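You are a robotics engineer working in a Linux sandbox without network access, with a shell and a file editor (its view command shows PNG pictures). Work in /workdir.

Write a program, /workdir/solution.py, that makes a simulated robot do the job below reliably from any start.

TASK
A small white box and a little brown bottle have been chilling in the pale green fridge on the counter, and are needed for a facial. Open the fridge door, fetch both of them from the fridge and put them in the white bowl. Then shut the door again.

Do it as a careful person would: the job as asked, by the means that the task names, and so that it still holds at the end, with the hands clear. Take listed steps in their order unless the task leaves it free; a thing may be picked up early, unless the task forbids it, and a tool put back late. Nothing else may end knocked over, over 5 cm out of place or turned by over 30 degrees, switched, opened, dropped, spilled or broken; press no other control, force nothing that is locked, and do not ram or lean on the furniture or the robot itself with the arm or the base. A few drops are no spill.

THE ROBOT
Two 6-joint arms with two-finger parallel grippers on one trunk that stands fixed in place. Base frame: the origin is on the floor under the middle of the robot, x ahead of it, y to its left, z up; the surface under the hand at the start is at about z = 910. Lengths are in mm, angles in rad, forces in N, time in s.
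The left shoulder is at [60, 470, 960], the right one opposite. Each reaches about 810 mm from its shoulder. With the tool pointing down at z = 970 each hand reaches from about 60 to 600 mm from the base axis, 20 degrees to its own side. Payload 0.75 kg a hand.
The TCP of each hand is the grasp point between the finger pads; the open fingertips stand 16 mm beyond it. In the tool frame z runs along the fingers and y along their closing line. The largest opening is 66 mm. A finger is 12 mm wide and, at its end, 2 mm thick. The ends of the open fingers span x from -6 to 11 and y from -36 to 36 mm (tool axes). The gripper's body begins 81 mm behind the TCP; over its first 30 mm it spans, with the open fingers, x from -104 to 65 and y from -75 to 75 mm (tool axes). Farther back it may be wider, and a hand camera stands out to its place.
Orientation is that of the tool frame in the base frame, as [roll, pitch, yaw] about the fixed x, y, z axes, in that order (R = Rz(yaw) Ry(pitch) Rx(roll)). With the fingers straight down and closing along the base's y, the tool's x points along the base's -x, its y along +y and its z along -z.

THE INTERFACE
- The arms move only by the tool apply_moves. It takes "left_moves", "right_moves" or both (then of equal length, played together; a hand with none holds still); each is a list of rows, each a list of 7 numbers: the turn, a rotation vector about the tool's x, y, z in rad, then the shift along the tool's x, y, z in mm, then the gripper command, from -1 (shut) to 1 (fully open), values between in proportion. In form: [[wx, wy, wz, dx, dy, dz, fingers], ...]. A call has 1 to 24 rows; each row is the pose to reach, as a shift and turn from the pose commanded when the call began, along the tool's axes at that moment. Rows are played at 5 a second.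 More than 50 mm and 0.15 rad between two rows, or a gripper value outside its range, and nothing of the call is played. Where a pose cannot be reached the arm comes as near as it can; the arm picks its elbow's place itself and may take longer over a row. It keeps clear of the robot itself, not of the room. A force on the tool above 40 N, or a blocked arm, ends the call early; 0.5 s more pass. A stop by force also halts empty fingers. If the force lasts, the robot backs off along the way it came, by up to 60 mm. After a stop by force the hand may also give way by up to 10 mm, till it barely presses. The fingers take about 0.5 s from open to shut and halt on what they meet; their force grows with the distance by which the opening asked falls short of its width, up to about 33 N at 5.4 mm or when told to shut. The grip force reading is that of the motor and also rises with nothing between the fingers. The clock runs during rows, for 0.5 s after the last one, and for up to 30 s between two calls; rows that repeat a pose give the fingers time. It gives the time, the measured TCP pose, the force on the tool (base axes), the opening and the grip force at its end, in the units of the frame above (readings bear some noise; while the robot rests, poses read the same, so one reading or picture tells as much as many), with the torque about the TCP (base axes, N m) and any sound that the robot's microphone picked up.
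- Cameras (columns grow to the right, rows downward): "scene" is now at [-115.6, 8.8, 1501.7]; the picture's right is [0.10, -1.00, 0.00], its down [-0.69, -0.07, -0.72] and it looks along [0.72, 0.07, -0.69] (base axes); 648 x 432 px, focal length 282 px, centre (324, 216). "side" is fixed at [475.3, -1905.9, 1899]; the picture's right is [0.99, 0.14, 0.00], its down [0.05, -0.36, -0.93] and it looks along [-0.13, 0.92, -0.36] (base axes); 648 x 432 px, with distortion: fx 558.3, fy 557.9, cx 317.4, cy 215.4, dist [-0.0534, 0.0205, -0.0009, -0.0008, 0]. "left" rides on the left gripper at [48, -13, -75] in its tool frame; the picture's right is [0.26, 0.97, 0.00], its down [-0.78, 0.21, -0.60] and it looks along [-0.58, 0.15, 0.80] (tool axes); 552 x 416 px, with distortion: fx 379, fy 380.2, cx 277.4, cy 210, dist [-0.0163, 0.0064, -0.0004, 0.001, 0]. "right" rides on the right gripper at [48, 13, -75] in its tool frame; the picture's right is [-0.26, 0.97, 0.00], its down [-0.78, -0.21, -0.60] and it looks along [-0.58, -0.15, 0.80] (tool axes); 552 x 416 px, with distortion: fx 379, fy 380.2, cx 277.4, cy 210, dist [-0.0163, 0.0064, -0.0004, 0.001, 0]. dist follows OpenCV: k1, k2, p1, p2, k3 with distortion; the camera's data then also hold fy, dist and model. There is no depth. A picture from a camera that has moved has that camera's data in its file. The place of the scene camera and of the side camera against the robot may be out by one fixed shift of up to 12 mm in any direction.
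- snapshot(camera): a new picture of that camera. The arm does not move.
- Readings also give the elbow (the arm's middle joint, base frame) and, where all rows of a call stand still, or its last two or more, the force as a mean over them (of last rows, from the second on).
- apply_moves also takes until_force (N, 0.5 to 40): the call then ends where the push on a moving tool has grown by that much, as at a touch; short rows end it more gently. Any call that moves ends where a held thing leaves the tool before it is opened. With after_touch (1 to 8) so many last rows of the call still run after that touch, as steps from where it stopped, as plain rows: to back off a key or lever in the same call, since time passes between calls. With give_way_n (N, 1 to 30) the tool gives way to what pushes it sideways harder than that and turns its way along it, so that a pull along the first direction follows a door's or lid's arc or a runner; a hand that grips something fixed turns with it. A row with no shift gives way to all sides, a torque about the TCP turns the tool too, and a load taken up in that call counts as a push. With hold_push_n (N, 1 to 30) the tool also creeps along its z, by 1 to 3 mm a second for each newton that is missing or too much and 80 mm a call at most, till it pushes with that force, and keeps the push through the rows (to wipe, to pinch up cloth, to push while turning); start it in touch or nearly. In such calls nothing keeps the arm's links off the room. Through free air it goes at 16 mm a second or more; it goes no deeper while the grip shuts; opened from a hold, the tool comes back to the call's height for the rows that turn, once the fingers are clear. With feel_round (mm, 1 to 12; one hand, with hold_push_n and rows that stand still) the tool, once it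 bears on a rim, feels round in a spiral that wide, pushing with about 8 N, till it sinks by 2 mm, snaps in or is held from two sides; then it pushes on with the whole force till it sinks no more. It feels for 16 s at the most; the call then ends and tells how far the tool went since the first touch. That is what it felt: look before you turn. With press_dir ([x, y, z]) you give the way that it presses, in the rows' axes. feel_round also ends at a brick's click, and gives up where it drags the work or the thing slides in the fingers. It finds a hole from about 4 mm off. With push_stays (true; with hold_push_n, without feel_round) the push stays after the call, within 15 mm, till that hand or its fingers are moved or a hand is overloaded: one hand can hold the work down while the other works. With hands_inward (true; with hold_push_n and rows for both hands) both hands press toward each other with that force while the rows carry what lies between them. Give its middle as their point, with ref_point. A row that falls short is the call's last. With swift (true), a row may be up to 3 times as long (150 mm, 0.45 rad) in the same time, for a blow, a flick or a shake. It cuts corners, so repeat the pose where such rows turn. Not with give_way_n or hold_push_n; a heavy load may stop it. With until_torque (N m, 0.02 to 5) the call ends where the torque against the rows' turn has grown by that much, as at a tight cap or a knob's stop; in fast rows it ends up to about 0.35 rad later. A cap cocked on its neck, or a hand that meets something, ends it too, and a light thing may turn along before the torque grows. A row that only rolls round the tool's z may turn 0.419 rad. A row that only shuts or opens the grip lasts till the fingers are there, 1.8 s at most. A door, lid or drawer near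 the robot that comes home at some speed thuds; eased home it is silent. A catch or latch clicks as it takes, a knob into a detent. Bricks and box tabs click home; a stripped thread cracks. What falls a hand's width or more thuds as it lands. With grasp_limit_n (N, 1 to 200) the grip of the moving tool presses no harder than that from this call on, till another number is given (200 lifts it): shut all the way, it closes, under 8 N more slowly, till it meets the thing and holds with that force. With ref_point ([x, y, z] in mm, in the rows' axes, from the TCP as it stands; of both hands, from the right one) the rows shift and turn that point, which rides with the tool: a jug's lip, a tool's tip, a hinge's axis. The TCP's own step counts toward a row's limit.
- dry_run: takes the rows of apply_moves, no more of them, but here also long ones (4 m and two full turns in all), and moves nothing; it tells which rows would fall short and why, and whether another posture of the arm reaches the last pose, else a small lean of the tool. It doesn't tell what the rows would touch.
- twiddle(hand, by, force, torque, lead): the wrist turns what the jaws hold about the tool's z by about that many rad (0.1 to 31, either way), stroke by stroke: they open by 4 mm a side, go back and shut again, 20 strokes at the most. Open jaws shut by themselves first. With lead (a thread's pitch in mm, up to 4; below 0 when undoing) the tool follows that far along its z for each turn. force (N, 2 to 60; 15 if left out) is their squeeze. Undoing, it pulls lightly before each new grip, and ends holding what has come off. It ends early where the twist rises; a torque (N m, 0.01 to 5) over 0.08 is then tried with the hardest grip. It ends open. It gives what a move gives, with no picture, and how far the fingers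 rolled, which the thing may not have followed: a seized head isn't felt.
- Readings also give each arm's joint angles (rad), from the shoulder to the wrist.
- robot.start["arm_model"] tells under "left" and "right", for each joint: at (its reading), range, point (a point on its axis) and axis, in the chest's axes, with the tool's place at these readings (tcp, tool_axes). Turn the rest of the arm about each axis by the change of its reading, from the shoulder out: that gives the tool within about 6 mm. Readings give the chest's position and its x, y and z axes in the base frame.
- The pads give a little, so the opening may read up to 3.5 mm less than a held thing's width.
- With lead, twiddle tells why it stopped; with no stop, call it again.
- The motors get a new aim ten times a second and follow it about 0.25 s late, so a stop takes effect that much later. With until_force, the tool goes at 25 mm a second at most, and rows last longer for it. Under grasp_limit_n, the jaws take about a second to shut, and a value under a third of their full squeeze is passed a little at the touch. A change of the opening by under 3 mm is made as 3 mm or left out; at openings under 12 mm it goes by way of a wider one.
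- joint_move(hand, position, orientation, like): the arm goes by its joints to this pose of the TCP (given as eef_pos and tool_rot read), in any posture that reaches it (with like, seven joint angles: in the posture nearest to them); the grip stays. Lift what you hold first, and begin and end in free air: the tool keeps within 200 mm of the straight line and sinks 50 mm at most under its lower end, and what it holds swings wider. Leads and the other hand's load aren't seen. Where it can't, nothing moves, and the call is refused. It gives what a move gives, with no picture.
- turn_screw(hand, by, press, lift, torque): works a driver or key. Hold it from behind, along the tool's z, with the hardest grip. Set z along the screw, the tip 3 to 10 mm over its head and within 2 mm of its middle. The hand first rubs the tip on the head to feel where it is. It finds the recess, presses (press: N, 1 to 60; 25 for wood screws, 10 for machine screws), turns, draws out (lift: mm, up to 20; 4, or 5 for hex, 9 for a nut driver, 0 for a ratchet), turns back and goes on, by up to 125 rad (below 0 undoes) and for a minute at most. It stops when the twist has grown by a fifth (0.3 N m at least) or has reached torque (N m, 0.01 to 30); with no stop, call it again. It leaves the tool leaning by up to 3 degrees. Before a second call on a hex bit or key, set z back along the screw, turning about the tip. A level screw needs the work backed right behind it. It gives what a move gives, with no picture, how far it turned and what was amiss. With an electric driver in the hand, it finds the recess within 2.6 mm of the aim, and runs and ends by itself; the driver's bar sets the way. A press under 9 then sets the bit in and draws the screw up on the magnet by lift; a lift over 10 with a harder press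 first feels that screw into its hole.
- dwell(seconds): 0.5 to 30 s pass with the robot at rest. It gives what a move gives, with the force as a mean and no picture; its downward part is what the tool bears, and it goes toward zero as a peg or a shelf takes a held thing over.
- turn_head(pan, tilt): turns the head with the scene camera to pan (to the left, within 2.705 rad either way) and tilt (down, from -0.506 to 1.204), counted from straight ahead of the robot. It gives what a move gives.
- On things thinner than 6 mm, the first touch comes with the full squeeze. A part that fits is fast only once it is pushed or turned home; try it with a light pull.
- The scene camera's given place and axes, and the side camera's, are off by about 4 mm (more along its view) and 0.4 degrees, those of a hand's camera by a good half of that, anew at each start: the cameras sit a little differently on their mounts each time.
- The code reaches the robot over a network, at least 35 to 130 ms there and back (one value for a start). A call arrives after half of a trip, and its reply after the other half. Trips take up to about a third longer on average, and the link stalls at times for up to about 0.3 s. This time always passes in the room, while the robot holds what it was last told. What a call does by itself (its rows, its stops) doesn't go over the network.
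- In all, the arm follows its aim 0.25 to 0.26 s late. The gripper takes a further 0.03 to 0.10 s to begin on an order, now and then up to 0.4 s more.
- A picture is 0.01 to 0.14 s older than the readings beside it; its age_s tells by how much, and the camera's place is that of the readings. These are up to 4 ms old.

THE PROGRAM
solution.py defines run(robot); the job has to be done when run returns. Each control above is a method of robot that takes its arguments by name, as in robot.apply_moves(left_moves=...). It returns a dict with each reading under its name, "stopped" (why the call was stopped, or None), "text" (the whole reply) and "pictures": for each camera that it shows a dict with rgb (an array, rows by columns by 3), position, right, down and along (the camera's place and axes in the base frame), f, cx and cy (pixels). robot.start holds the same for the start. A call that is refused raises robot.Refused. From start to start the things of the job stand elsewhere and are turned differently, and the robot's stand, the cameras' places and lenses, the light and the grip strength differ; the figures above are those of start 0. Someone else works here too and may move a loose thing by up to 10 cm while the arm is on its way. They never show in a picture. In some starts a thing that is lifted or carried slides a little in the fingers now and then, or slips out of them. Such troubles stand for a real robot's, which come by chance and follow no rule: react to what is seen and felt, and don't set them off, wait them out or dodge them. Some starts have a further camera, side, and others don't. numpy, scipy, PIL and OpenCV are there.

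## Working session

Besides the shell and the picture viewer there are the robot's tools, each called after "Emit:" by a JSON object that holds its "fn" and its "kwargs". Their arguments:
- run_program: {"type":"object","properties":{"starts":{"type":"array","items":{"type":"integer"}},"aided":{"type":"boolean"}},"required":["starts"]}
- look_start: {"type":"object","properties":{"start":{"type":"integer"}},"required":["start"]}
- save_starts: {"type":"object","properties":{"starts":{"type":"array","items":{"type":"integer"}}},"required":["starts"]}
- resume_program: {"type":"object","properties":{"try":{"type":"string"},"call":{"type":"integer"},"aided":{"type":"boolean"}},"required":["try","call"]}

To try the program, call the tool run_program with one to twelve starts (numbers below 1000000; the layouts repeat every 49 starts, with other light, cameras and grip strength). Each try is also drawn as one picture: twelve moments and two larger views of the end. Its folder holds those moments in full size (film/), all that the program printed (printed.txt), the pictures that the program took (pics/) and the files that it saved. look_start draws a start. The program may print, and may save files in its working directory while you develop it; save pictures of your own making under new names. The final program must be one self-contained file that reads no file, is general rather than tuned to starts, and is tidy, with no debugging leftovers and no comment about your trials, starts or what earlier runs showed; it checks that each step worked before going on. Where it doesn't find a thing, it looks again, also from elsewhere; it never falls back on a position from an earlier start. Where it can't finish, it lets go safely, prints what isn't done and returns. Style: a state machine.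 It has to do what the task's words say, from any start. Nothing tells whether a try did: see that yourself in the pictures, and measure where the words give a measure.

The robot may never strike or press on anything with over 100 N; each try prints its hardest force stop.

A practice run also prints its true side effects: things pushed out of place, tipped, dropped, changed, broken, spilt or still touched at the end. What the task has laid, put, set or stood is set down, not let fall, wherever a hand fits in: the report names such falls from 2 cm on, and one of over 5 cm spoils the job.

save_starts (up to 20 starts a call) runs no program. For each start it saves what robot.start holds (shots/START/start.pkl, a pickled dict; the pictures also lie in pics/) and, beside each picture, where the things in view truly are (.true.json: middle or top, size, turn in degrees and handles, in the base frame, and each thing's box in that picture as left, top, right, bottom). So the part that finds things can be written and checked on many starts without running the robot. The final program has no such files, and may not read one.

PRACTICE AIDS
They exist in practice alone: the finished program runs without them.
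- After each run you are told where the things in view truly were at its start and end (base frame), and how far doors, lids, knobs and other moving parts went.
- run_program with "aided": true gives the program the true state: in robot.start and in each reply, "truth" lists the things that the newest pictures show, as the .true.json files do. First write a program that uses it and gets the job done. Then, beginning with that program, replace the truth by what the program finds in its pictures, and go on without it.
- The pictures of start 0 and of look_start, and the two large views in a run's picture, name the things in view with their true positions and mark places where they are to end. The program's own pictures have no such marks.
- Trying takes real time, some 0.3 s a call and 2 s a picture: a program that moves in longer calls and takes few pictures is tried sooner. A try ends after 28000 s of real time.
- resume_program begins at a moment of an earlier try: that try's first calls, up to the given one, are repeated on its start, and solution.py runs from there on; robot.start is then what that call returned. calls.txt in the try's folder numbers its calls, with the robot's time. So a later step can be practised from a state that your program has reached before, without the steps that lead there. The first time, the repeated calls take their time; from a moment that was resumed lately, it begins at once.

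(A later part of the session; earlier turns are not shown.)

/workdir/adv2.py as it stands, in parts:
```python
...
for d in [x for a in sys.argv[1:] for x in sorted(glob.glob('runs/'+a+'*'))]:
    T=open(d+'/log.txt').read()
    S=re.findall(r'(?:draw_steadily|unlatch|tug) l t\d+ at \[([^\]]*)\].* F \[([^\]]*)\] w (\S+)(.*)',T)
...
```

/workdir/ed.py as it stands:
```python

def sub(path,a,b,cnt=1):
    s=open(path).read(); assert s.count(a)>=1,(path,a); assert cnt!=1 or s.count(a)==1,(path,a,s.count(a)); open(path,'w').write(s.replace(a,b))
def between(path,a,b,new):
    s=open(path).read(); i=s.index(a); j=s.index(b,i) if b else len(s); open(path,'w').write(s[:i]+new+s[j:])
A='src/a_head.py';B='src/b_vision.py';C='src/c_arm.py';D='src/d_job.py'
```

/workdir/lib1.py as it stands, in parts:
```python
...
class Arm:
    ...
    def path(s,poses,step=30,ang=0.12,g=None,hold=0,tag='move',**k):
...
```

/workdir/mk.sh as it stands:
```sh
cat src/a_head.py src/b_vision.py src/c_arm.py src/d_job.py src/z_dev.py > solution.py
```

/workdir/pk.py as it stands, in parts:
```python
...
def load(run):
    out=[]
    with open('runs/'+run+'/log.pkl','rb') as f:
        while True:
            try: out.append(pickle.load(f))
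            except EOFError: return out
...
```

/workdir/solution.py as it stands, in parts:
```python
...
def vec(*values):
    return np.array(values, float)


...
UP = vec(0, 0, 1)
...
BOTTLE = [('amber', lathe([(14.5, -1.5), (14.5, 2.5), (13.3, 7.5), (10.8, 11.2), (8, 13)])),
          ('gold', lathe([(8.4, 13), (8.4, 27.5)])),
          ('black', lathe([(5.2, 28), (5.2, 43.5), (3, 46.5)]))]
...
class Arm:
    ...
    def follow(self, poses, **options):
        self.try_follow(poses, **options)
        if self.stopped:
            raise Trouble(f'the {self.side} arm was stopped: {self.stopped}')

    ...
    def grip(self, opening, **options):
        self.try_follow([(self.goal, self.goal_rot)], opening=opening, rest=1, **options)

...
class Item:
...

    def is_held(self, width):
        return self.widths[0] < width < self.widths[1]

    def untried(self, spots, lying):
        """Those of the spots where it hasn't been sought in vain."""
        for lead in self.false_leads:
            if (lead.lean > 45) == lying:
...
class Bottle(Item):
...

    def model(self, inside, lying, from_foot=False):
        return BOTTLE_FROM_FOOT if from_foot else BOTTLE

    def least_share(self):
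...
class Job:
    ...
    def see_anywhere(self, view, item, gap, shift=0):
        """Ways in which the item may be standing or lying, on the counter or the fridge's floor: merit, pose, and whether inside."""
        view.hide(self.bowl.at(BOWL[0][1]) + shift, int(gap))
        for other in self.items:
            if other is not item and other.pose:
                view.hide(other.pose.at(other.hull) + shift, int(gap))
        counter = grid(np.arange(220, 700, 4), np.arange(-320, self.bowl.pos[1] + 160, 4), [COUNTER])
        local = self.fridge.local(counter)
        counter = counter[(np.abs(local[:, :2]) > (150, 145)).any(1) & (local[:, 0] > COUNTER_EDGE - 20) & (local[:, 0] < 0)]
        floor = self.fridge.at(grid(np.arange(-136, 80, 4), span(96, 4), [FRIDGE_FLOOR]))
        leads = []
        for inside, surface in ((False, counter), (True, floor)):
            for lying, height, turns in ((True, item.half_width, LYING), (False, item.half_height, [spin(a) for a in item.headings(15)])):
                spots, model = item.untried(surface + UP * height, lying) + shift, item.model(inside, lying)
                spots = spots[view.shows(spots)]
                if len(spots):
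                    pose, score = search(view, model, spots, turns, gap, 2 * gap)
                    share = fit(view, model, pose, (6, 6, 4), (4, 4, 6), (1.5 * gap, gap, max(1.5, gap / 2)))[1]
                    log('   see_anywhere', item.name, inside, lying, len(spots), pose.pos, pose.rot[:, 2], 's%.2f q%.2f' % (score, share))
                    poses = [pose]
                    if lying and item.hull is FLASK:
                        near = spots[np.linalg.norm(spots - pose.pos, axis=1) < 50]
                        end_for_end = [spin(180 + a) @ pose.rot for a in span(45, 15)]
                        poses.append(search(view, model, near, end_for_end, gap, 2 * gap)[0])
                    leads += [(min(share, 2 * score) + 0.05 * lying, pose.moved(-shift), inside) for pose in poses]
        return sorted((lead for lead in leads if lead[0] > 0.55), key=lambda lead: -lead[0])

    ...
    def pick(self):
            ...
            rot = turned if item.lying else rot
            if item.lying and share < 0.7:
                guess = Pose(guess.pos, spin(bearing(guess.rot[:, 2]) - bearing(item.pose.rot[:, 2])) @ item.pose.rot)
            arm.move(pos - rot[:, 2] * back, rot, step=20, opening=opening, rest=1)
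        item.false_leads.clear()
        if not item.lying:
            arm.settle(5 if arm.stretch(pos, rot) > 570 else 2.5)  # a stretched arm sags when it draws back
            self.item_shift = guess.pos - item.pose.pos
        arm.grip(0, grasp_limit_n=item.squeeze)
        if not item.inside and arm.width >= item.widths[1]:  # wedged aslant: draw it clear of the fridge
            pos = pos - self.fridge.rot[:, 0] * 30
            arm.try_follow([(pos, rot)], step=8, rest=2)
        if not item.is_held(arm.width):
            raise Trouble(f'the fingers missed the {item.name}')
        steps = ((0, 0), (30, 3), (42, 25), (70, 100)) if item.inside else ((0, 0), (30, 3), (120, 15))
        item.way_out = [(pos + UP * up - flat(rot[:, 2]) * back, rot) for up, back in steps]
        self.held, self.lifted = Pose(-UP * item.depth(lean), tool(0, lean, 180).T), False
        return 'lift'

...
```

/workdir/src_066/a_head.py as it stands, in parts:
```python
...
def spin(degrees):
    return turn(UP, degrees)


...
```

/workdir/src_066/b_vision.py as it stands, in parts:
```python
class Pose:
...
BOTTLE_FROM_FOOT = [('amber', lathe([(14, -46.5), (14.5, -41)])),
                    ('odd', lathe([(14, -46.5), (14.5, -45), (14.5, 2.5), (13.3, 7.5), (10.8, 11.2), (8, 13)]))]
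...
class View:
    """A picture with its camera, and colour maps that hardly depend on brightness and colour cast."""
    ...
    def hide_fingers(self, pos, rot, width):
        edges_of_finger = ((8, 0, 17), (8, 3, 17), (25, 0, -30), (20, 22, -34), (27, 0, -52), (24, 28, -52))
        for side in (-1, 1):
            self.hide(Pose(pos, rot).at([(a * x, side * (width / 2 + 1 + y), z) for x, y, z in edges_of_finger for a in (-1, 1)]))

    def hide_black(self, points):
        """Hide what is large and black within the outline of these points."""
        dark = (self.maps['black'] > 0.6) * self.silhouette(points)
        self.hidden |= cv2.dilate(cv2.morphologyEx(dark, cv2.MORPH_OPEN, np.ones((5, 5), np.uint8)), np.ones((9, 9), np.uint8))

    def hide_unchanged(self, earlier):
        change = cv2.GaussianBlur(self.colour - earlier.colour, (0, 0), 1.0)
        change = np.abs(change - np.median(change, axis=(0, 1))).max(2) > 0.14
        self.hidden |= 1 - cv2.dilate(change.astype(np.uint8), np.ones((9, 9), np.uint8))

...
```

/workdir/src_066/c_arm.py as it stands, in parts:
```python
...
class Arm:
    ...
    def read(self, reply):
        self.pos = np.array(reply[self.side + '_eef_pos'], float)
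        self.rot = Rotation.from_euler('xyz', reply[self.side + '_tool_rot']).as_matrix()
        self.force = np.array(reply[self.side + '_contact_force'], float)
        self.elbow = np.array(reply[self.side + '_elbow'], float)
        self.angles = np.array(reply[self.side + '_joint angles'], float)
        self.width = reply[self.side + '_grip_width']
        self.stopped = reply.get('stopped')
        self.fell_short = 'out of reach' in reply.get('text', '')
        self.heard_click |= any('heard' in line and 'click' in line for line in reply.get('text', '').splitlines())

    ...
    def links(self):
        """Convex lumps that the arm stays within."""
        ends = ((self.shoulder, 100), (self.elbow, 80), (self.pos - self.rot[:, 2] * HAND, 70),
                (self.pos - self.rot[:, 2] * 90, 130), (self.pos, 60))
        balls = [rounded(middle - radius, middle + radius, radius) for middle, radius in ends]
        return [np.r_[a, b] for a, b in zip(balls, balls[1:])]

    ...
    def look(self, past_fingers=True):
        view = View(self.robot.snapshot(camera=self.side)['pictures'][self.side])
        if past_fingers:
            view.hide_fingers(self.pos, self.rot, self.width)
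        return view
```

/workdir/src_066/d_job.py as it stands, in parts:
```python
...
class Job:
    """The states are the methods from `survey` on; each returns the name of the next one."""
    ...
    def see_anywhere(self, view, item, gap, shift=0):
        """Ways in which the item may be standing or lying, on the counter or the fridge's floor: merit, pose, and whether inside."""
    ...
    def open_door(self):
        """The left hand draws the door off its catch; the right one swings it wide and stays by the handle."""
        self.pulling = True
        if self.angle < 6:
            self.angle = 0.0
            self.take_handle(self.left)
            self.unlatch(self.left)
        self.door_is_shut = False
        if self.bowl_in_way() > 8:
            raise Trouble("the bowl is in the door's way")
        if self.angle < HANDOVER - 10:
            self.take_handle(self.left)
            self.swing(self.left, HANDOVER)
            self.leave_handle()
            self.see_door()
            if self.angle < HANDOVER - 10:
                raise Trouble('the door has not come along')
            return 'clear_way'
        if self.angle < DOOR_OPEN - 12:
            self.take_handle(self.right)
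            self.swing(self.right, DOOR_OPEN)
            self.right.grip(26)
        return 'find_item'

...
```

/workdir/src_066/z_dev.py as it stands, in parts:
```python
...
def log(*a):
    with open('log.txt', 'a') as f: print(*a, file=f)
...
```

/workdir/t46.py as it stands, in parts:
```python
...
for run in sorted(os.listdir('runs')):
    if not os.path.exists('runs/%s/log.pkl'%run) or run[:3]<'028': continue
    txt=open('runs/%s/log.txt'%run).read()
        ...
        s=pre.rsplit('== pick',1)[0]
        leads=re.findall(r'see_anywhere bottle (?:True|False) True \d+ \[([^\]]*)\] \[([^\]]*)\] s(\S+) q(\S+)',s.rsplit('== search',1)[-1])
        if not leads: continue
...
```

View /workdir/m.png

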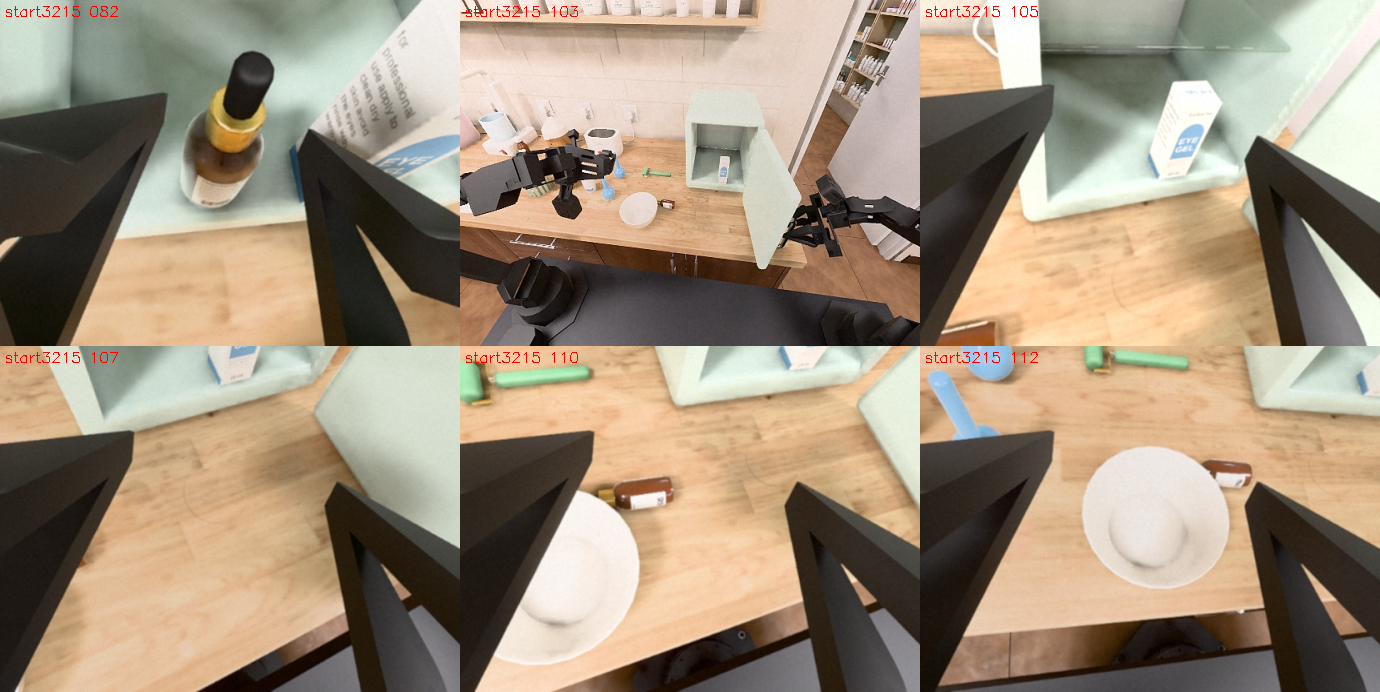

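```bash
cd /workdir && sed -n 140,276p src/b_vision.py; ls *.py | tr '\n' ' '
```

```text
        twin.hidden = self.hidden.copy()
        return twin

    def shows(self, points):
        columns, rows = np.rint(self.project(points)).astype(int).T
        height, width = self.hidden.shape
        return np.pad(self.hidden, 1, constant_values=1)[np.clip(rows, -1, height) + 1, np.clip(columns, -1, width) + 1] == 0


def sample(image, pixels, outside=0):
    uv = np.asarray(pixels, np.float32)
    return cv2.remap(image, uv[..., 0], uv[..., 1], cv2.INTER_LINEAR, borderMode=cv2.BORDER_CONSTANT, borderValue=outside)


def outline(view, part, pose, spacing=3.0):
    """Points of a convex part along its outline in the picture, with the outline's outward normals."""
    uv = view.project(pose.at(part)).astype(np.float32)
    i = cv2.convexHull(uv, returnPoints=False)[:, 0]
    j = np.roll(i, -1)
    edge = uv[j] - uv[i]
    length = np.linalg.norm(edge, axis=1) + 1e-9
    ends = np.r_[0, np.cumsum(length)]
    n = int(np.clip(ends[-1] / spacing, 12, 1000 / spacing))
    along = (np.arange(n) + 0.5) * ends[-1] / n
    k = np.searchsorted(ends, along) - 1
    f = ((along - ends[k]) / length[k])[:, None]
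    return part[i[k]] * (1 - f) + part[j[k]] * f, np.c_[edge[k, 1], -edge[k, 0]] / length[k, None]


def search(view, model, spots, turns=(LEVEL,), gap=2.5, spacing=8.0):
    """The pose among these whose outlines have the most contrast, and that contrast."""
    best, score = None, -np.inf
    maps = {name: np.where(view.hidden > 0, np.nan, cv2.GaussianBlur(view.maps[name], (0, 0), gap / 2)).astype(np.float32)
            for name, _ in model}
    tiles = (spots - spots.min(0)) // 130 @ (1, 100, 10000)
    for some in (spots[tiles == tile] for tile in np.unique(tiles)):
        for rot in turns:
            total = 0
            for name, part in model:
                points, normals = outline(view, part, Pose(some.mean(0), rot), spacing)
                uv = view.project(some[:, None] + points @ rot.T)
                step = sample(maps[name], uv - gap * normals, np.nan) - sample(maps[name], uv + gap * normals, np.nan)
                seen = np.isfinite(step)
                total = total + np.where(seen, np.clip(step, -0.4, 0.7), 0).sum(1) / (0.6 * seen.sum(1) + 0.4 * len(points)) / len(model)
            if total.max() > score:
                best, score = Pose(some[total.argmax()], rot), total.max()
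    return best, score


def edges(view, model, pose, reach):
    """For points on the model's outlines: normal, nearest edge in the picture, its strength, and whether it is in view."""
    found = []
    offsets = np.arange(-reach - 1.5, reach + 1.6, 0.5)
    for name, part in model:
        points, normals = outline(view, part, pose)
        uv = view.project(pose.at(points))
        lines = uv[:, None] + offsets[:, None] * normals[:, None]
        covered = sample(view.hidden, lines, 1)
        slope = -5 * gaussian_filter1d(sample(view.maps[name], lines), 1.6, axis=1, order=1, mode='nearest')
        slope[cv2.dilate(covered, np.ones((1, 7), np.uint8)) > 0] = 0
        k = np.clip((slope * np.exp(-0.5 * (offsets / reach) ** 2)).argmax(1), 1, len(offsets) - 2)
        a, b, c = (slope[np.arange(len(k)), k + d] for d in (-1, 0, 1))
        peak = offsets[k] + 0.5 * np.clip(0.5 * (a - c) / np.minimum(a - 2 * b + c, -1e-6), -1, 1)
        seen = covered[:, len(offsets) // 2] == 0
        found.append((points, normals, uv + peak[:, None] * normals, np.clip(b / 0.35, 0, 1) * seen, seen))
    return [np.concatenate(column) for column in zip(*found)]


def fit(view, model, guess, slack, twist, reaches=(9, 6, 4, 3, 2.5)):
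    """Pull the model's outlines onto the picture's edges. Gives the pose and the share of the outline that agrees.

    slack (mm) and twist (degrees) tell how far the pose may plausibly be from the guess, along and about x, y and z.
    """
    spread = np.r_[slack, np.radians(twist)]
    change = np.zeros(6)

    def changed(x):
        return Pose(guess.pos + x[:3], Rotation.from_rotvec(x[3:]).as_matrix() @ guess.rot)

    def misses(x):
        return ((view.project(changed(x).at(points)) - targets) * normals).sum(1)

    for reach in reaches:
        points, normals, targets, strength, seen = edges(view, model, changed(change), reach)
        for _ in range(3):
            miss = misses(change)
            slopes = np.stack([(misses(change + step) - miss) / step.sum() for step in np.diag([0.1] * 3 + [1e-3] * 3)], 1)
            weight = strength / (1 + (miss / max(0.8, reach / 3)) ** 2) / max(1.5, reach / 3) ** 2
            change = change - np.linalg.solve(slopes.T @ (weight[:, None] * slopes) + np.diag(spread ** -2),
                                              slopes.T @ (weight * miss) + change / spread ** 2)
    agrees = (strength > 0.4) & (abs(misses(change)) < 1.5)
    return changed(change), agrees.sum() / max(seen.sum(), 0.5 * len(seen))


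def find_on_counter(view, model, guess, reach, twist):
    """Find a large thing that stands on the counter, within reach and twist of where it is expected."""
    for step, turn_step in ((7, 5), (3, 2)):
        spots = guess.pos + grid(span(reach, step), span(reach, step), [0])
        guess, score = search(view, model, spots, [spin(a) @ guess.rot for a in span(twist, turn_step)], spacing=6)
        reach, twist = min(reach, 12), min(twist, 4)
    pose, share = fit(view, model, guess, (12, 12, 0.7), (0.2, 0.2, 3 if twist else 0.1), (5, 4, 3, 2.5))
    return Pose(flat(pose.pos) + UP * COUNTER, spin(pose.yaw)), share, score


def find_handle(view, guess, depth, reach, from_side):
    """The handle's pose, and how plainly it shows, where 1 is plain enough. From the front its colour tells best, except in glare."""
    ahead = unit(flat(guess.pos - view.pos))
    spots = guess.pos + grid(span(depth, 8), span(reach, 2), span(36, 4)) @ np.array([ahead, np.cross(UP, ahead), UP])
    for model, enough in ((HANDLE_BY_COLOUR, 0.45), (HANDLE_BY_CONTRAST, 0.65))[from_side:]:
        rough, _ = search(view, model, spots, [turn(ahead, a) @ guess.rot for a in span(9, 3)], gap=4)
        pose, share = fit(view, model, rough, (10, 10, 10), (3, 3, 3))
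        if share > enough:
            break
    return pose, share / enough


def best_fit(view, model, spots, turns, gap, slack, twist, doubt=lambda pose: 0):
    """Search and fit with each of the turns in order, till one agrees well. A pose's doubt counts against its share."""
    fits = []
    for rot in turns:
        rough, _ = search(view, model, spots, [rot], gap, 2 * gap)
        fits.append(fit(view, model, rough, (slack,) * 3, twist, (1.6 * gap, 1.2 * gap, gap, 4, 3, 2.5)))
        if fits[-1][1] > 0.85:
            break
    return max(fits, key=lambda found: found[1] - doubt(found[0]))


def find_near(view, model, guess, reach, turns=(LEVEL,), twist=0.1):
    """Find a small thing in a hand camera's picture, within reach of where it is expected. The hand may be askew."""
    sight = guess.pos - view.pos
    ahead = unit(sight)
    step = np.linalg.norm(sight) / 75
    offsets = grid(span(reach * 2 / 3, 10), span(reach, step), span(reach, step))
    across = unit(np.cross(view.axes[1], ahead))
    spots = guess.pos + offsets @ np.array([ahead, across, np.cross(ahead, across)])
    tilts = [LEVEL] + [turn(spin(a)[:, 0], 7) for a in range(0, 360, 60)]
    return best_fit(view, model, spots, [tilt @ rot @ guess.rot for tilt in tilts for rot in turns], 5, 10, (5, 5, twist))
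adv2.py cam.py e1.py e2.py e3.py e4.py ed.py final_037.py final_053.py final_056.py final_060.py kin.py lg.py lib0.py lib1.py mkfinal.py mont.py mp.py pk.py rep.py sh.py solution.py summ.py t1.py t10.py t11.py t12.py t13.py t14.py t15.py t16.py t17.py t18.py t19.py t2.py t20.py t21.py t22.py t23.py t24.py t25.py t26.py t27.py t28.py t29.py t3.py t30.py t31.py t32.py t33.py t34.py t35.py t36.py t37.py t38.py t39.py t4.py t40.py t41.py t42.py t43.py t44.py t45.py t46.py t47.py t48.py t49.py t5.py t50.py t51.py t52.py t53.py t54.py t55.py t56.py t57.py t58.py t59.py t6.py t60.py t61.py t62.py t63.py t64.py t65.py t66.py t67.py t68.py t7.py t8.py t9.py tv.py vis.py x1.py x10.py x11.py x2.py x3.py x4.py x5.py x6.py x7.py x8.py x9.py 
```

```bash
cd /workdir && cat > /tmp/bs.py <<'E'
import sys,pickle,re,glob,os,numpy as np,importlib.util
src=''.join(open('/workdir/src/'+f).read() for f in ('a_head.py','b_vision.py','c_arm.py','d_job.py'))
S=type(sys)('S');LOG=[];S.log=lambda *a:LOG.append(a);exec(src,S.__dict__)
np.set_printoptions(precision=1,suppress=True)
def v(s): return np.array([float(x) for x in s.replace(',',' ').split()])
class R: start={h+k:x for h in('left','right') for k,x in(('_eef_pos',[300,400,1100]),('_tool_rot',[3.14,0,3.14]),('_contact_force',[0,0,0]),('_elbow',[0,0,0]),('_joint angles',[0]*7),('_grip_width',66))}
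BODY=S.BOTTLE_FROM_FOOT[1][1]
MODELS={'foot':S.BOTTLE_FROM_FOOT,'amber':[('amber',BODY)],'both':[('amber',BODY),('odd',BODY)]}
def one(d):
    snaps={}
    with open(d+'/log.pkl','rb') as f:
        while True:
            try: t,c,x=pickle.load(f);snaps[x['n']]=(t,c,x)
            except EOFError: break
    st={};out=[];before=None;state=None;done=0
    for l in open(d+'/log.txt'):
        if l.startswith('== '):
            if state=='search': break
            state=l.split()[1]
        m=re.match(r'   see_cabinet \[([^\]]*)\] (\S+)',l)
        if m: st['fr']=(v(m.group(1)),float(m.group(2)))
        m=re.match(r'   see_bowl \[([^\]]*)\]',l)
        if m: st['bowl']=v(m.group(1))
        m=re.match(r'   see_in_fridge box \[([^\]]*)\]',l)
        if m: st['box']=v(m.group(1))
        m=re.match(r'   spot_bowl \[([^\]]*)\]',l)
        if m: st['sh']=v(m.group(1))
        m=re.match(r'(\d+) (\S+) SNAP (\w+)',l)
        if not m: continue
        t,c,x=snaps[int(m.group(1))]
        def view():
            j=S.Job(R);vw=S.View(x['pictures'][c])
            for a in (j.left,j.right):
                a.pos,a.rot,a.width,q=x['arms'][a.side]; q=np.array(q); s=-a.sign
                a.elbow=a.shoulder+S.Rotation.from_euler('ZY',(s*q[0],q[1]+S.CRANK)).apply(S.UP*S.UPPER_ARM)
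            if c=='scene':
                for k in j.left.links()+j.right.links(): vw.hide_black(k)
            else: vw.hide_fingers(j.left.pos,j.left.rot,j.left.width)
            return j,vw
        if state=='find_item' and before is None: before=view()[1]
        if state=='search' and (t.endswith('search.overview') or 'look_at' in t) and (c=='scene' or '3215' in d):
            line='%s %s %s true %s'%(d[5:],m.group(1),c,x['TR'].get('bottle',{}).get('centre'))
            for name,model in MODELS.items():
                j,vw=view();j.fridge=S.Pose(st['fr'][0],S.spin(st['fr'][1]));j.bowl=S.Pose(st['bowl']);j.items[1].pose=S.Pose(st['box'])
                b=j.items[0];b.model=lambda *a,model=model:model;LOG.clear()
                if c=='scene': vw.hide_unchanged(before);L=j.see_anywhere(vw,b,1.5)
                else: L=j.see_anywhere(vw,b,5,st['sh'])
                line+=' |%s '%name+(' '.join('%.2f %s%s'%(me,np.round(p.pos).astype(int),np.round(p.rot[:2,2],1)) for me,p,i in L[:1])+' n%d'%len(L) if L else '-')
            out.append(line)
    return '\n'.join(out)
ds=[d for d in sorted(glob.glob('runs/0[4-6]*_start*')) if os.path.exists(d+'/log.pkl') and 'see_anywhere bottle' in open(d+'/log.txt').read()]
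from multiprocessing import Pool
print('\n'.join(x for x in Pool(2).map(one,ds[-16:]) if x))
E
time python3 /tmp/bs.py 2>&1 | sed 's/  */ /g' | cut -c1-220
```

```text
046_start36 96 scene true [623.0, 64.0, 972.0] |foot - |amber 0.63 [596 105 972][-0.7 0.7] n2 |both -
046_start41 93 scene true [445.0, 23.0, 957.0] |foot 0.75 [448 28 924][-1. 0.] n2 |amber 0.58 [468 56 924][-0.7 0.7] n2 |both -
046_start46 92 scene true [408.0, 25.0, 924.0] |foot - |amber - |both -
047_start15 144 scene true [407.0, 126.0, 924.0] |foot - |amber - |both -
047_start27 94 scene true [459.0, -22.0, 924.0] |foot - |amber 0.58 [464 -60 924][-0. -1.] n2 |both -
047_start3 94 scene true [426.0, 119.0, 924.0] |foot 0.64 [420 116 924][0.9 0.5] n2 |amber 0.61 [384 96 924][-0.3 -1. ] n2 |both -
047_start30 93 scene true [381.0, -74.0, 924.0] |foot - |amber - |both -
047_start36 98 scene true [505.0, 153.0, 924.0] |foot - |amber 0.66 [484 204 924][-0.3 1. ] n2 |both -
047_start5 93 scene true [375.0, -10.0, 924.0] |foot - |amber - |both -
052_start17 95 scene true [488.0, 58.0, 924.0] |foot 0.58 [472 28 924][ 0.5 -0.9] n2 |amber - |both -
052_start2 88 scene true [422.0, -18.0, 924.0] |foot 0.58 [452 -40 924][ 0.3 -1. ] n2 |amber 0.62 [468 12 924][1. 0.] n2 |both -
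052_start33 92 scene true [434.0, 47.0, 924.0] |foot 0.58 [436 24 924][ 0.9 -0.5] n2 |amber - |both -
052_start40 117 scene true [531.0, 48.0, 925.0] |foot - |amber 0.55 [556 24 924][ 1. -0.3] n2 |both -
052_start5 90 scene true [264.0, 124.0, 924.0] |foot 0.66 [272 68 924][-0.5 -0.9] n2 |amber - |both -
052_start9 96 scene true [483.0, 128.0, 924.0] |foot - |amber 0.59 [508 84 924][ 0.3 -1. ] n2 |both -
066_start3215 90 scene true None |foot 0.70 [388 184 924][0. 1.] n2 |amber 0.65 [412 188 924][0. 1.] n2 |both 0.61 [388 184 924][0. 1.] n2
066_start3215 92 left true None |foot - |amber - |both -
066_start3215 94 left true None |foot - |amber - |both -
066_start3215 96 left true None |foot - |amber 0.58 [380 180 924][0. 1.] n2 |both 0.60 [380 180 924][0. 1.] n2
066_start3215 98 left true None |foot - |amber - |both 0.71 [380 140 924][-0. -1.] n2
real	0m13.631s
user	0m18.461s
sys	0m1.083s
```

```bash
cd /workdir && cat > /tmp/e.py <<'E'
import sys; sys.path.insert(0,'/workdir')
from ed import *
sub(D,'''        """Ways in which the item may be standing or lying, on the counter or the fridge's floor: merit, pose, and whether inside."""
''','''        """Ways in which the item may be standing or lying, on the counter or the fridge's floor: merit, pose, and whether inside.

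        A lying item's head may be hidden, so every other search goes by its foot.
        """
        by_foot = self.tries['search'] % 2
''')
sub(D,"+ shift, item.model(inside, lying)\n","+ shift, item.model(inside, lying, lying and by_foot)\n")
sub(D,'''    def is_held(self, width):
        return self.widths[0] < width < self.widths[1]
''','''    def is_held(self, width):
        return self.widths[0] < width < self.widths[1]

    def is_held_too_low(self, width):
        return False
''')
sub(D,'''    def model(self, inside, lying, from_foot=False):
        return BOTTLE_FROM_FOOT if from_foot else BOTTLE
''','''    def is_held_too_low(self, width):
        """The fingers are then on the shoulder, which they would squeeze out."""
        return not self.lying and 17 < width < self.widths[1]

    def model(self, inside, lying, from_foot=False):
        return BOTTLE_FROM_FOOT if from_foot else BOTTLE
''')
sub(D,'''        arm.grip(0, grasp_limit_n=item.squeeze)
''','''        arm.grip(0, grasp_limit_n=item.squeeze)
        for _ in range(2):
            if item.is_held_too_low(arm.width):
                pos = pos + UP * 6
                arm.grip(item.opening)
                arm.follow([(pos - rot[:, 2] * 25 + UP * 15, rot), (pos, rot)], step=12, rest=1)
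                arm.grip(0)
''')
E
python3 /tmp/e.py && sh mk.sh && cat >> solution.py <<'E'

_J2 = Job
class Job(_J2):
    def survey(self):
        with open('/workdir/runs/066_start3215/log.pkl','rb') as f:
            while True:
                t,c,x=pickle.load(f)
                if 'find_item' in t and c=='scene': break
        self.before=View(x['pictures']['scene'])
        self.fridge=Pose(vec(623.6,-35.8,910),spin(-1)); self.bowl=Pose(vec(327.3,259.5,910)); self.bowl_at_first=self.bowl.pos
        self.bowl_shift=self.item_shift=self.left.shift=vec(-1.1,-10.1,-4.2); self.angle=95; self.door_is_shut=False
        self.item=self.items[0]; self.item.way_out=[1]; self.tries['bottle']=1; self.tries['place']=1
        return 'find_item'
    def shut_door(self):
        return 'finish'
E
grep -n "9[0-9]\.[0-9] s" runs/066_start3215/calls.txt | head -8
```

```text
79:79 91.1 s apply_moves
80:80 92.2 s apply_moves
81:81 94.0 s apply_moves
82:82 95.2 s apply_moves
83:83 96.2 s apply_moves
84:84 96.3 s snapshot
85:85 98.0 s apply_moves
86:86 98.1 s snapshot
```

Emit:
{"fn": "resume_program", "kwargs": {"try": "066_start3215", "call": 83, "aided": true}}

```text
start 3215: the program ran to its end; ended at 257 s after 128 calls; force stops 0; side effects: none; picture: runs/067_start3215/film.png
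truly, at the start (base frame, mm): skincare fridge door middle [463.0, -49.0, 1070.0], turned to 0.0 degrees (shut 0.0, open 115.0); manicure soak bowl middle [323.0, 245.0, 938.0], turned 78.0 degrees; coconut oil bottle middle [430.0, 510.0, 979.0], turned -90.0 degrees; cooling globe middle [400.0, 410.0, 972.0], turned 90.0 degrees; almond oil bottle middle [430.0, 610.0, 979.0], turned -90.0 degrees; cooling globe middle [520.0, 410.0, 972.0], turned 90.0 degrees; skincare fridge power switch middle [530.0, -189.0, 960.0], turned to -10.0 degrees (shut -10.0, open 10.0); teal wax pot middle [400.0, 730.0, 954.0], turned 90.0 degrees; skincare fridge middle [620.0, -50.0, 1065.0], turned -90.0 degrees; jade roller stone middle [550.0, 295.0, 921.0], turned to 1.6 degrees (shut 0.0, open 360.0); massage oil warmer power switch middle [626.0, 555.0, 945.0], turned to -10.0 degrees (shut -10.0, open 10.0); jade roller middle [550.0, 233.0, 918.0], turned 180.0 degrees; massage oil warmer middle [680.0, 550.0, 965.0], turned -90.0 degrees
truly, at the end (base frame, mm): skincare fridge door middle [314.0, -180.0, 1070.0], turned to 96.0 degrees (shut 0.0, open 115.0); lavender oil bottle middle [288.0, 244.0, 952.0], turned -38.0 degrees; manicure soak bowl middle [320.0, 244.0, 938.0], turned 75.0 degrees; eye gel box middle [342.0, 243.0, 966.0], turned 82.0 degrees; cooling globe middle [400.0, 410.0, 972.0], turned 90.0 degrees; skincare fridge power switch middle [528.0, -187.0, 960.0], turned to -10.0 degrees (shut -10.0, open 10.0); coconut oil bottle middle [430.0, 510.0, 979.0], turned -90.0 degrees; cooling globe middle [520.0, 410.0, 972.0], turned 90.0 degrees; jade roller stone middle [550.0, 295.0, 921.0], turned to 1.6 degrees (shut 0.0, open 360.0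); jade roller middle [550.0, 233.0, 918.0], turned 180.0 degrees; almond oil bottle middle [430.0, 610.0, 979.0], turned -90.0 degrees
truly, parts that move: skincare fridge door turns from 0 (shut) to 115 (open) degrees: 0 at the start, 0 to 96 on the way, 96 at the end; skincare fridge power switch turns from -10 (shut) to 10 (open) degrees: -10 at the start, -10 to -10 on the way, -10 at the end; jade roller stone turns from 0 (shut) to 360 (open) degrees: 1.6 at the start, 1.6 to 1.6 on the way, 1.6 at the end; massage oil warmer power switch turns from -10 (shut) to 10 (open) degrees: -10 at the start, -10 to -10 on the way, -10 at the end; third warming counter cupboard door turns from 0 (shut) to 94 (open) degrees: 0 at the start, 0 to 0 on the way, 0 at the end
search: I can't find the bottle
pick: the bottle isn't where it seemed to be
Not done: the door may not be shut
```

```bash
cd /workdir && ls && wc -l src/* && cat mk.sh && cat mkfinal.py && cat src/z_dev.py
```

```text
adv.sh
adv2.py
bowlpics.pkl
bowlrims.pkl
bowls.pkl
cam.py
cands.pkl
doorpics.pkl
doorres.npy
e1.py
e2.py
e3.py
e4.py
ed.py
final_037.py
final_053.py
final_056.py
final_060.py
held.pkl
inbowl.pkl
kin.py
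lg.py
lib0.py
lib1.py
lyingpics.pkl
m.png
m2.png
mk.sh
mkfinal.py
mont.py
mp.py
pics
pk.py
rep.py
runs
sh.py
shots
solution.py
src
src_014
src_015
src_019
src_023
src_026
src_030
src_031
src_032
src_034
src_037
src_044
src_047
src_052
src_055
src_060
src_062
src_066
start0
summ.py
t1.py
t10.py
t11.py
t12.py
t13.py
t14.py
t15.py
t16.py
t17.py
t18.py
t19.py
t2.py
t20.py
t21.py
t22.py
t23.py
t24.py
t25.py
t26.py
t27.py
t28.py
t29.py
t3.py
t30.py
t31.py
t32.py
t33.py
t34.py
t35.py
t36.py
t37.py
t38.py
t39.py
t4.py
t40.py
t41.py
t42.py
t43.py
t44.py
t45.py
t46.py
t47.py
t48.py
t49.py
t5.py
t50.py
t51.py
t52.py
t53.py
t54.py
t55.py
t56.py
t57.py
t58.py
t59.py
t6.py
t60.py
t61.py
t62.py
t63.py
t64.py
t65.py
t66.py
t67.py
t68.py
t7.py
t8.py
t9.py
tv.py
vis.py
x1.py
x10.py
x11.py
x2.py
x3.py
x4.py
x5.py
x6.py
x7.py
x8.py
x9.py
   79 src/a_head.py
  276 src/b_vision.py
  176 src/c_arm.py
  962 src/d_job.py
   44 src/z_dev.py
 1537 total
cat src/a_head.py src/b_vision.py src/c_arm.py src/d_job.py src/z_dev.py > solution.py
import re
text=''.join(open('src/%s.py'%n).read() for n in ('a_head','b_vision','c_arm','d_job'))
text=''.join(l for l in text.splitlines(True) if not l.lstrip().startswith('log('))
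for a,b in (("fridge, share, score = find_on_counter(view, SHUT_FRIDGE","fridge, share, _ = find_on_counter(view, SHUT_FRIDGE"),
            ("merit, margin, around, lean, roll = self.plan_grip","_, margin, around, lean, roll = self.plan_grip")):
    assert text.count(a)==1,a
    text=text.replace(a,b)
text=re.sub(r'\n+(# -{20,} )',r'\n\n\n\1',text)
text=re.sub(r"    def ray\(self.*?\n\n","",text,flags=re.S)
text=text.replace("COUNTER = 910.0\n\nclass","COUNTER = 910.0\n\n\nclass")
open('solution.py','w').write(text.rstrip()+'\n')

# ---------------------------------------------------------------- DEV ONLY
import pickle, sys
np.set_printoptions(precision=1, suppress=True, linewidth=220)
TR = {}
NAMES = {'skincare fridge door': 'door', 'skincare fridge': 'fridge', 'eye gel box': 'box', 'lavender oil bottle': 'bottle', 'manicure soak bowl': 'bowl'}
def log(*a):
    with open('log.txt', 'a') as f: print(*a, file=f)
def caller():
    f = sys._getframe(2); out = []
    while f is not None and f.f_code.co_name not in ('run', '_run'):
        if f.f_code.co_name not in ('follow', 'try_follow', 'move', 'call', '<lambda>', '<listcomp>', '<genexpr>'): out.append(f.f_code.co_name)
        f = f.f_back
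    return '.'.join(out[::-1][-3:])
class Spy:
    def __init__(s, robot):
        s.robot = robot; s.start = robot.start; s.Refused = robot.Refused; s.n = 0; s.last = robot.start; s.job = None
    def __getattr__(s, name):
        def call(**k):
            r = getattr(s.robot, name)(**k); s.n += 1; tag = caller()
            for x in r.get('truth', []) or []:
                if x['name'] in NAMES: TR[NAMES[x['name']]] = x
            if name == 'snapshot':
                d = dict(r); d['arms'] = {h: (np.array(s.last[h + '_eef_pos']), Rotation.from_euler('xyz', s.last[h + '_tool_rot']).as_matrix(), s.last[h + '_grip_width'], s.last[h + '_joint angles']) for h in ('left', 'right')}
                d['TR'] = dict(TR); d['n'] = s.n
                with open('log.pkl', 'ab') as f: pickle.dump((tag, k['camera'], d), f)
                log(s.n, tag, 'SNAP', k['camera'], *['%s %s %s %s|' % (n, [int(c) for c in x['centre']], x.get('yaw', x.get('now')), x.get('tilt', '') or '') for n, x in TR.items()])
            else:
                s.last = r
                hs = [k['hand']] if 'hand' in k else [h for h in ('left', 'right') if h + '_moves' in k]
                extra = [l[:160] for l in r['text'].split('\n') if not l.startswith((*[h + k for h in ('left', 'right') for k in ('_eef', '_tool', '_contact', '_moment', '_grip', '_finger', '_joint', '_elbow', ' joints allow', '_mean')], 'chest', 'head', 'time_s', 'truth', 'stops so', 'stopped in'))]
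                for h in hs:
                    a = getattr(s.job, h); p = np.array(r[h + '_eef_pos'])
                    log(s.n, tag, h[0], 't%.0f' % r['time_s'], 'at', p, 'err', p - a.goal, 'lead', a.lead, 'F', np.array(r[h + '_contact_force']), 'w', r[h + '_grip_width'], 'gf', r[h + '_finger_force'], 'q', np.round(r[h + '_joint angles'], 2).tolist(), ('STOP ' + r['stopped'][:110]) if r['stopped'] else '', *extra)
            return r
        return call
_Job = Job
class Job(_Job):
    def __init__(s, robot):
        robot.job = s
        _Job.__init__(s, robot)
_run = run
def run(robot):
    _run(Spy(robot))
```

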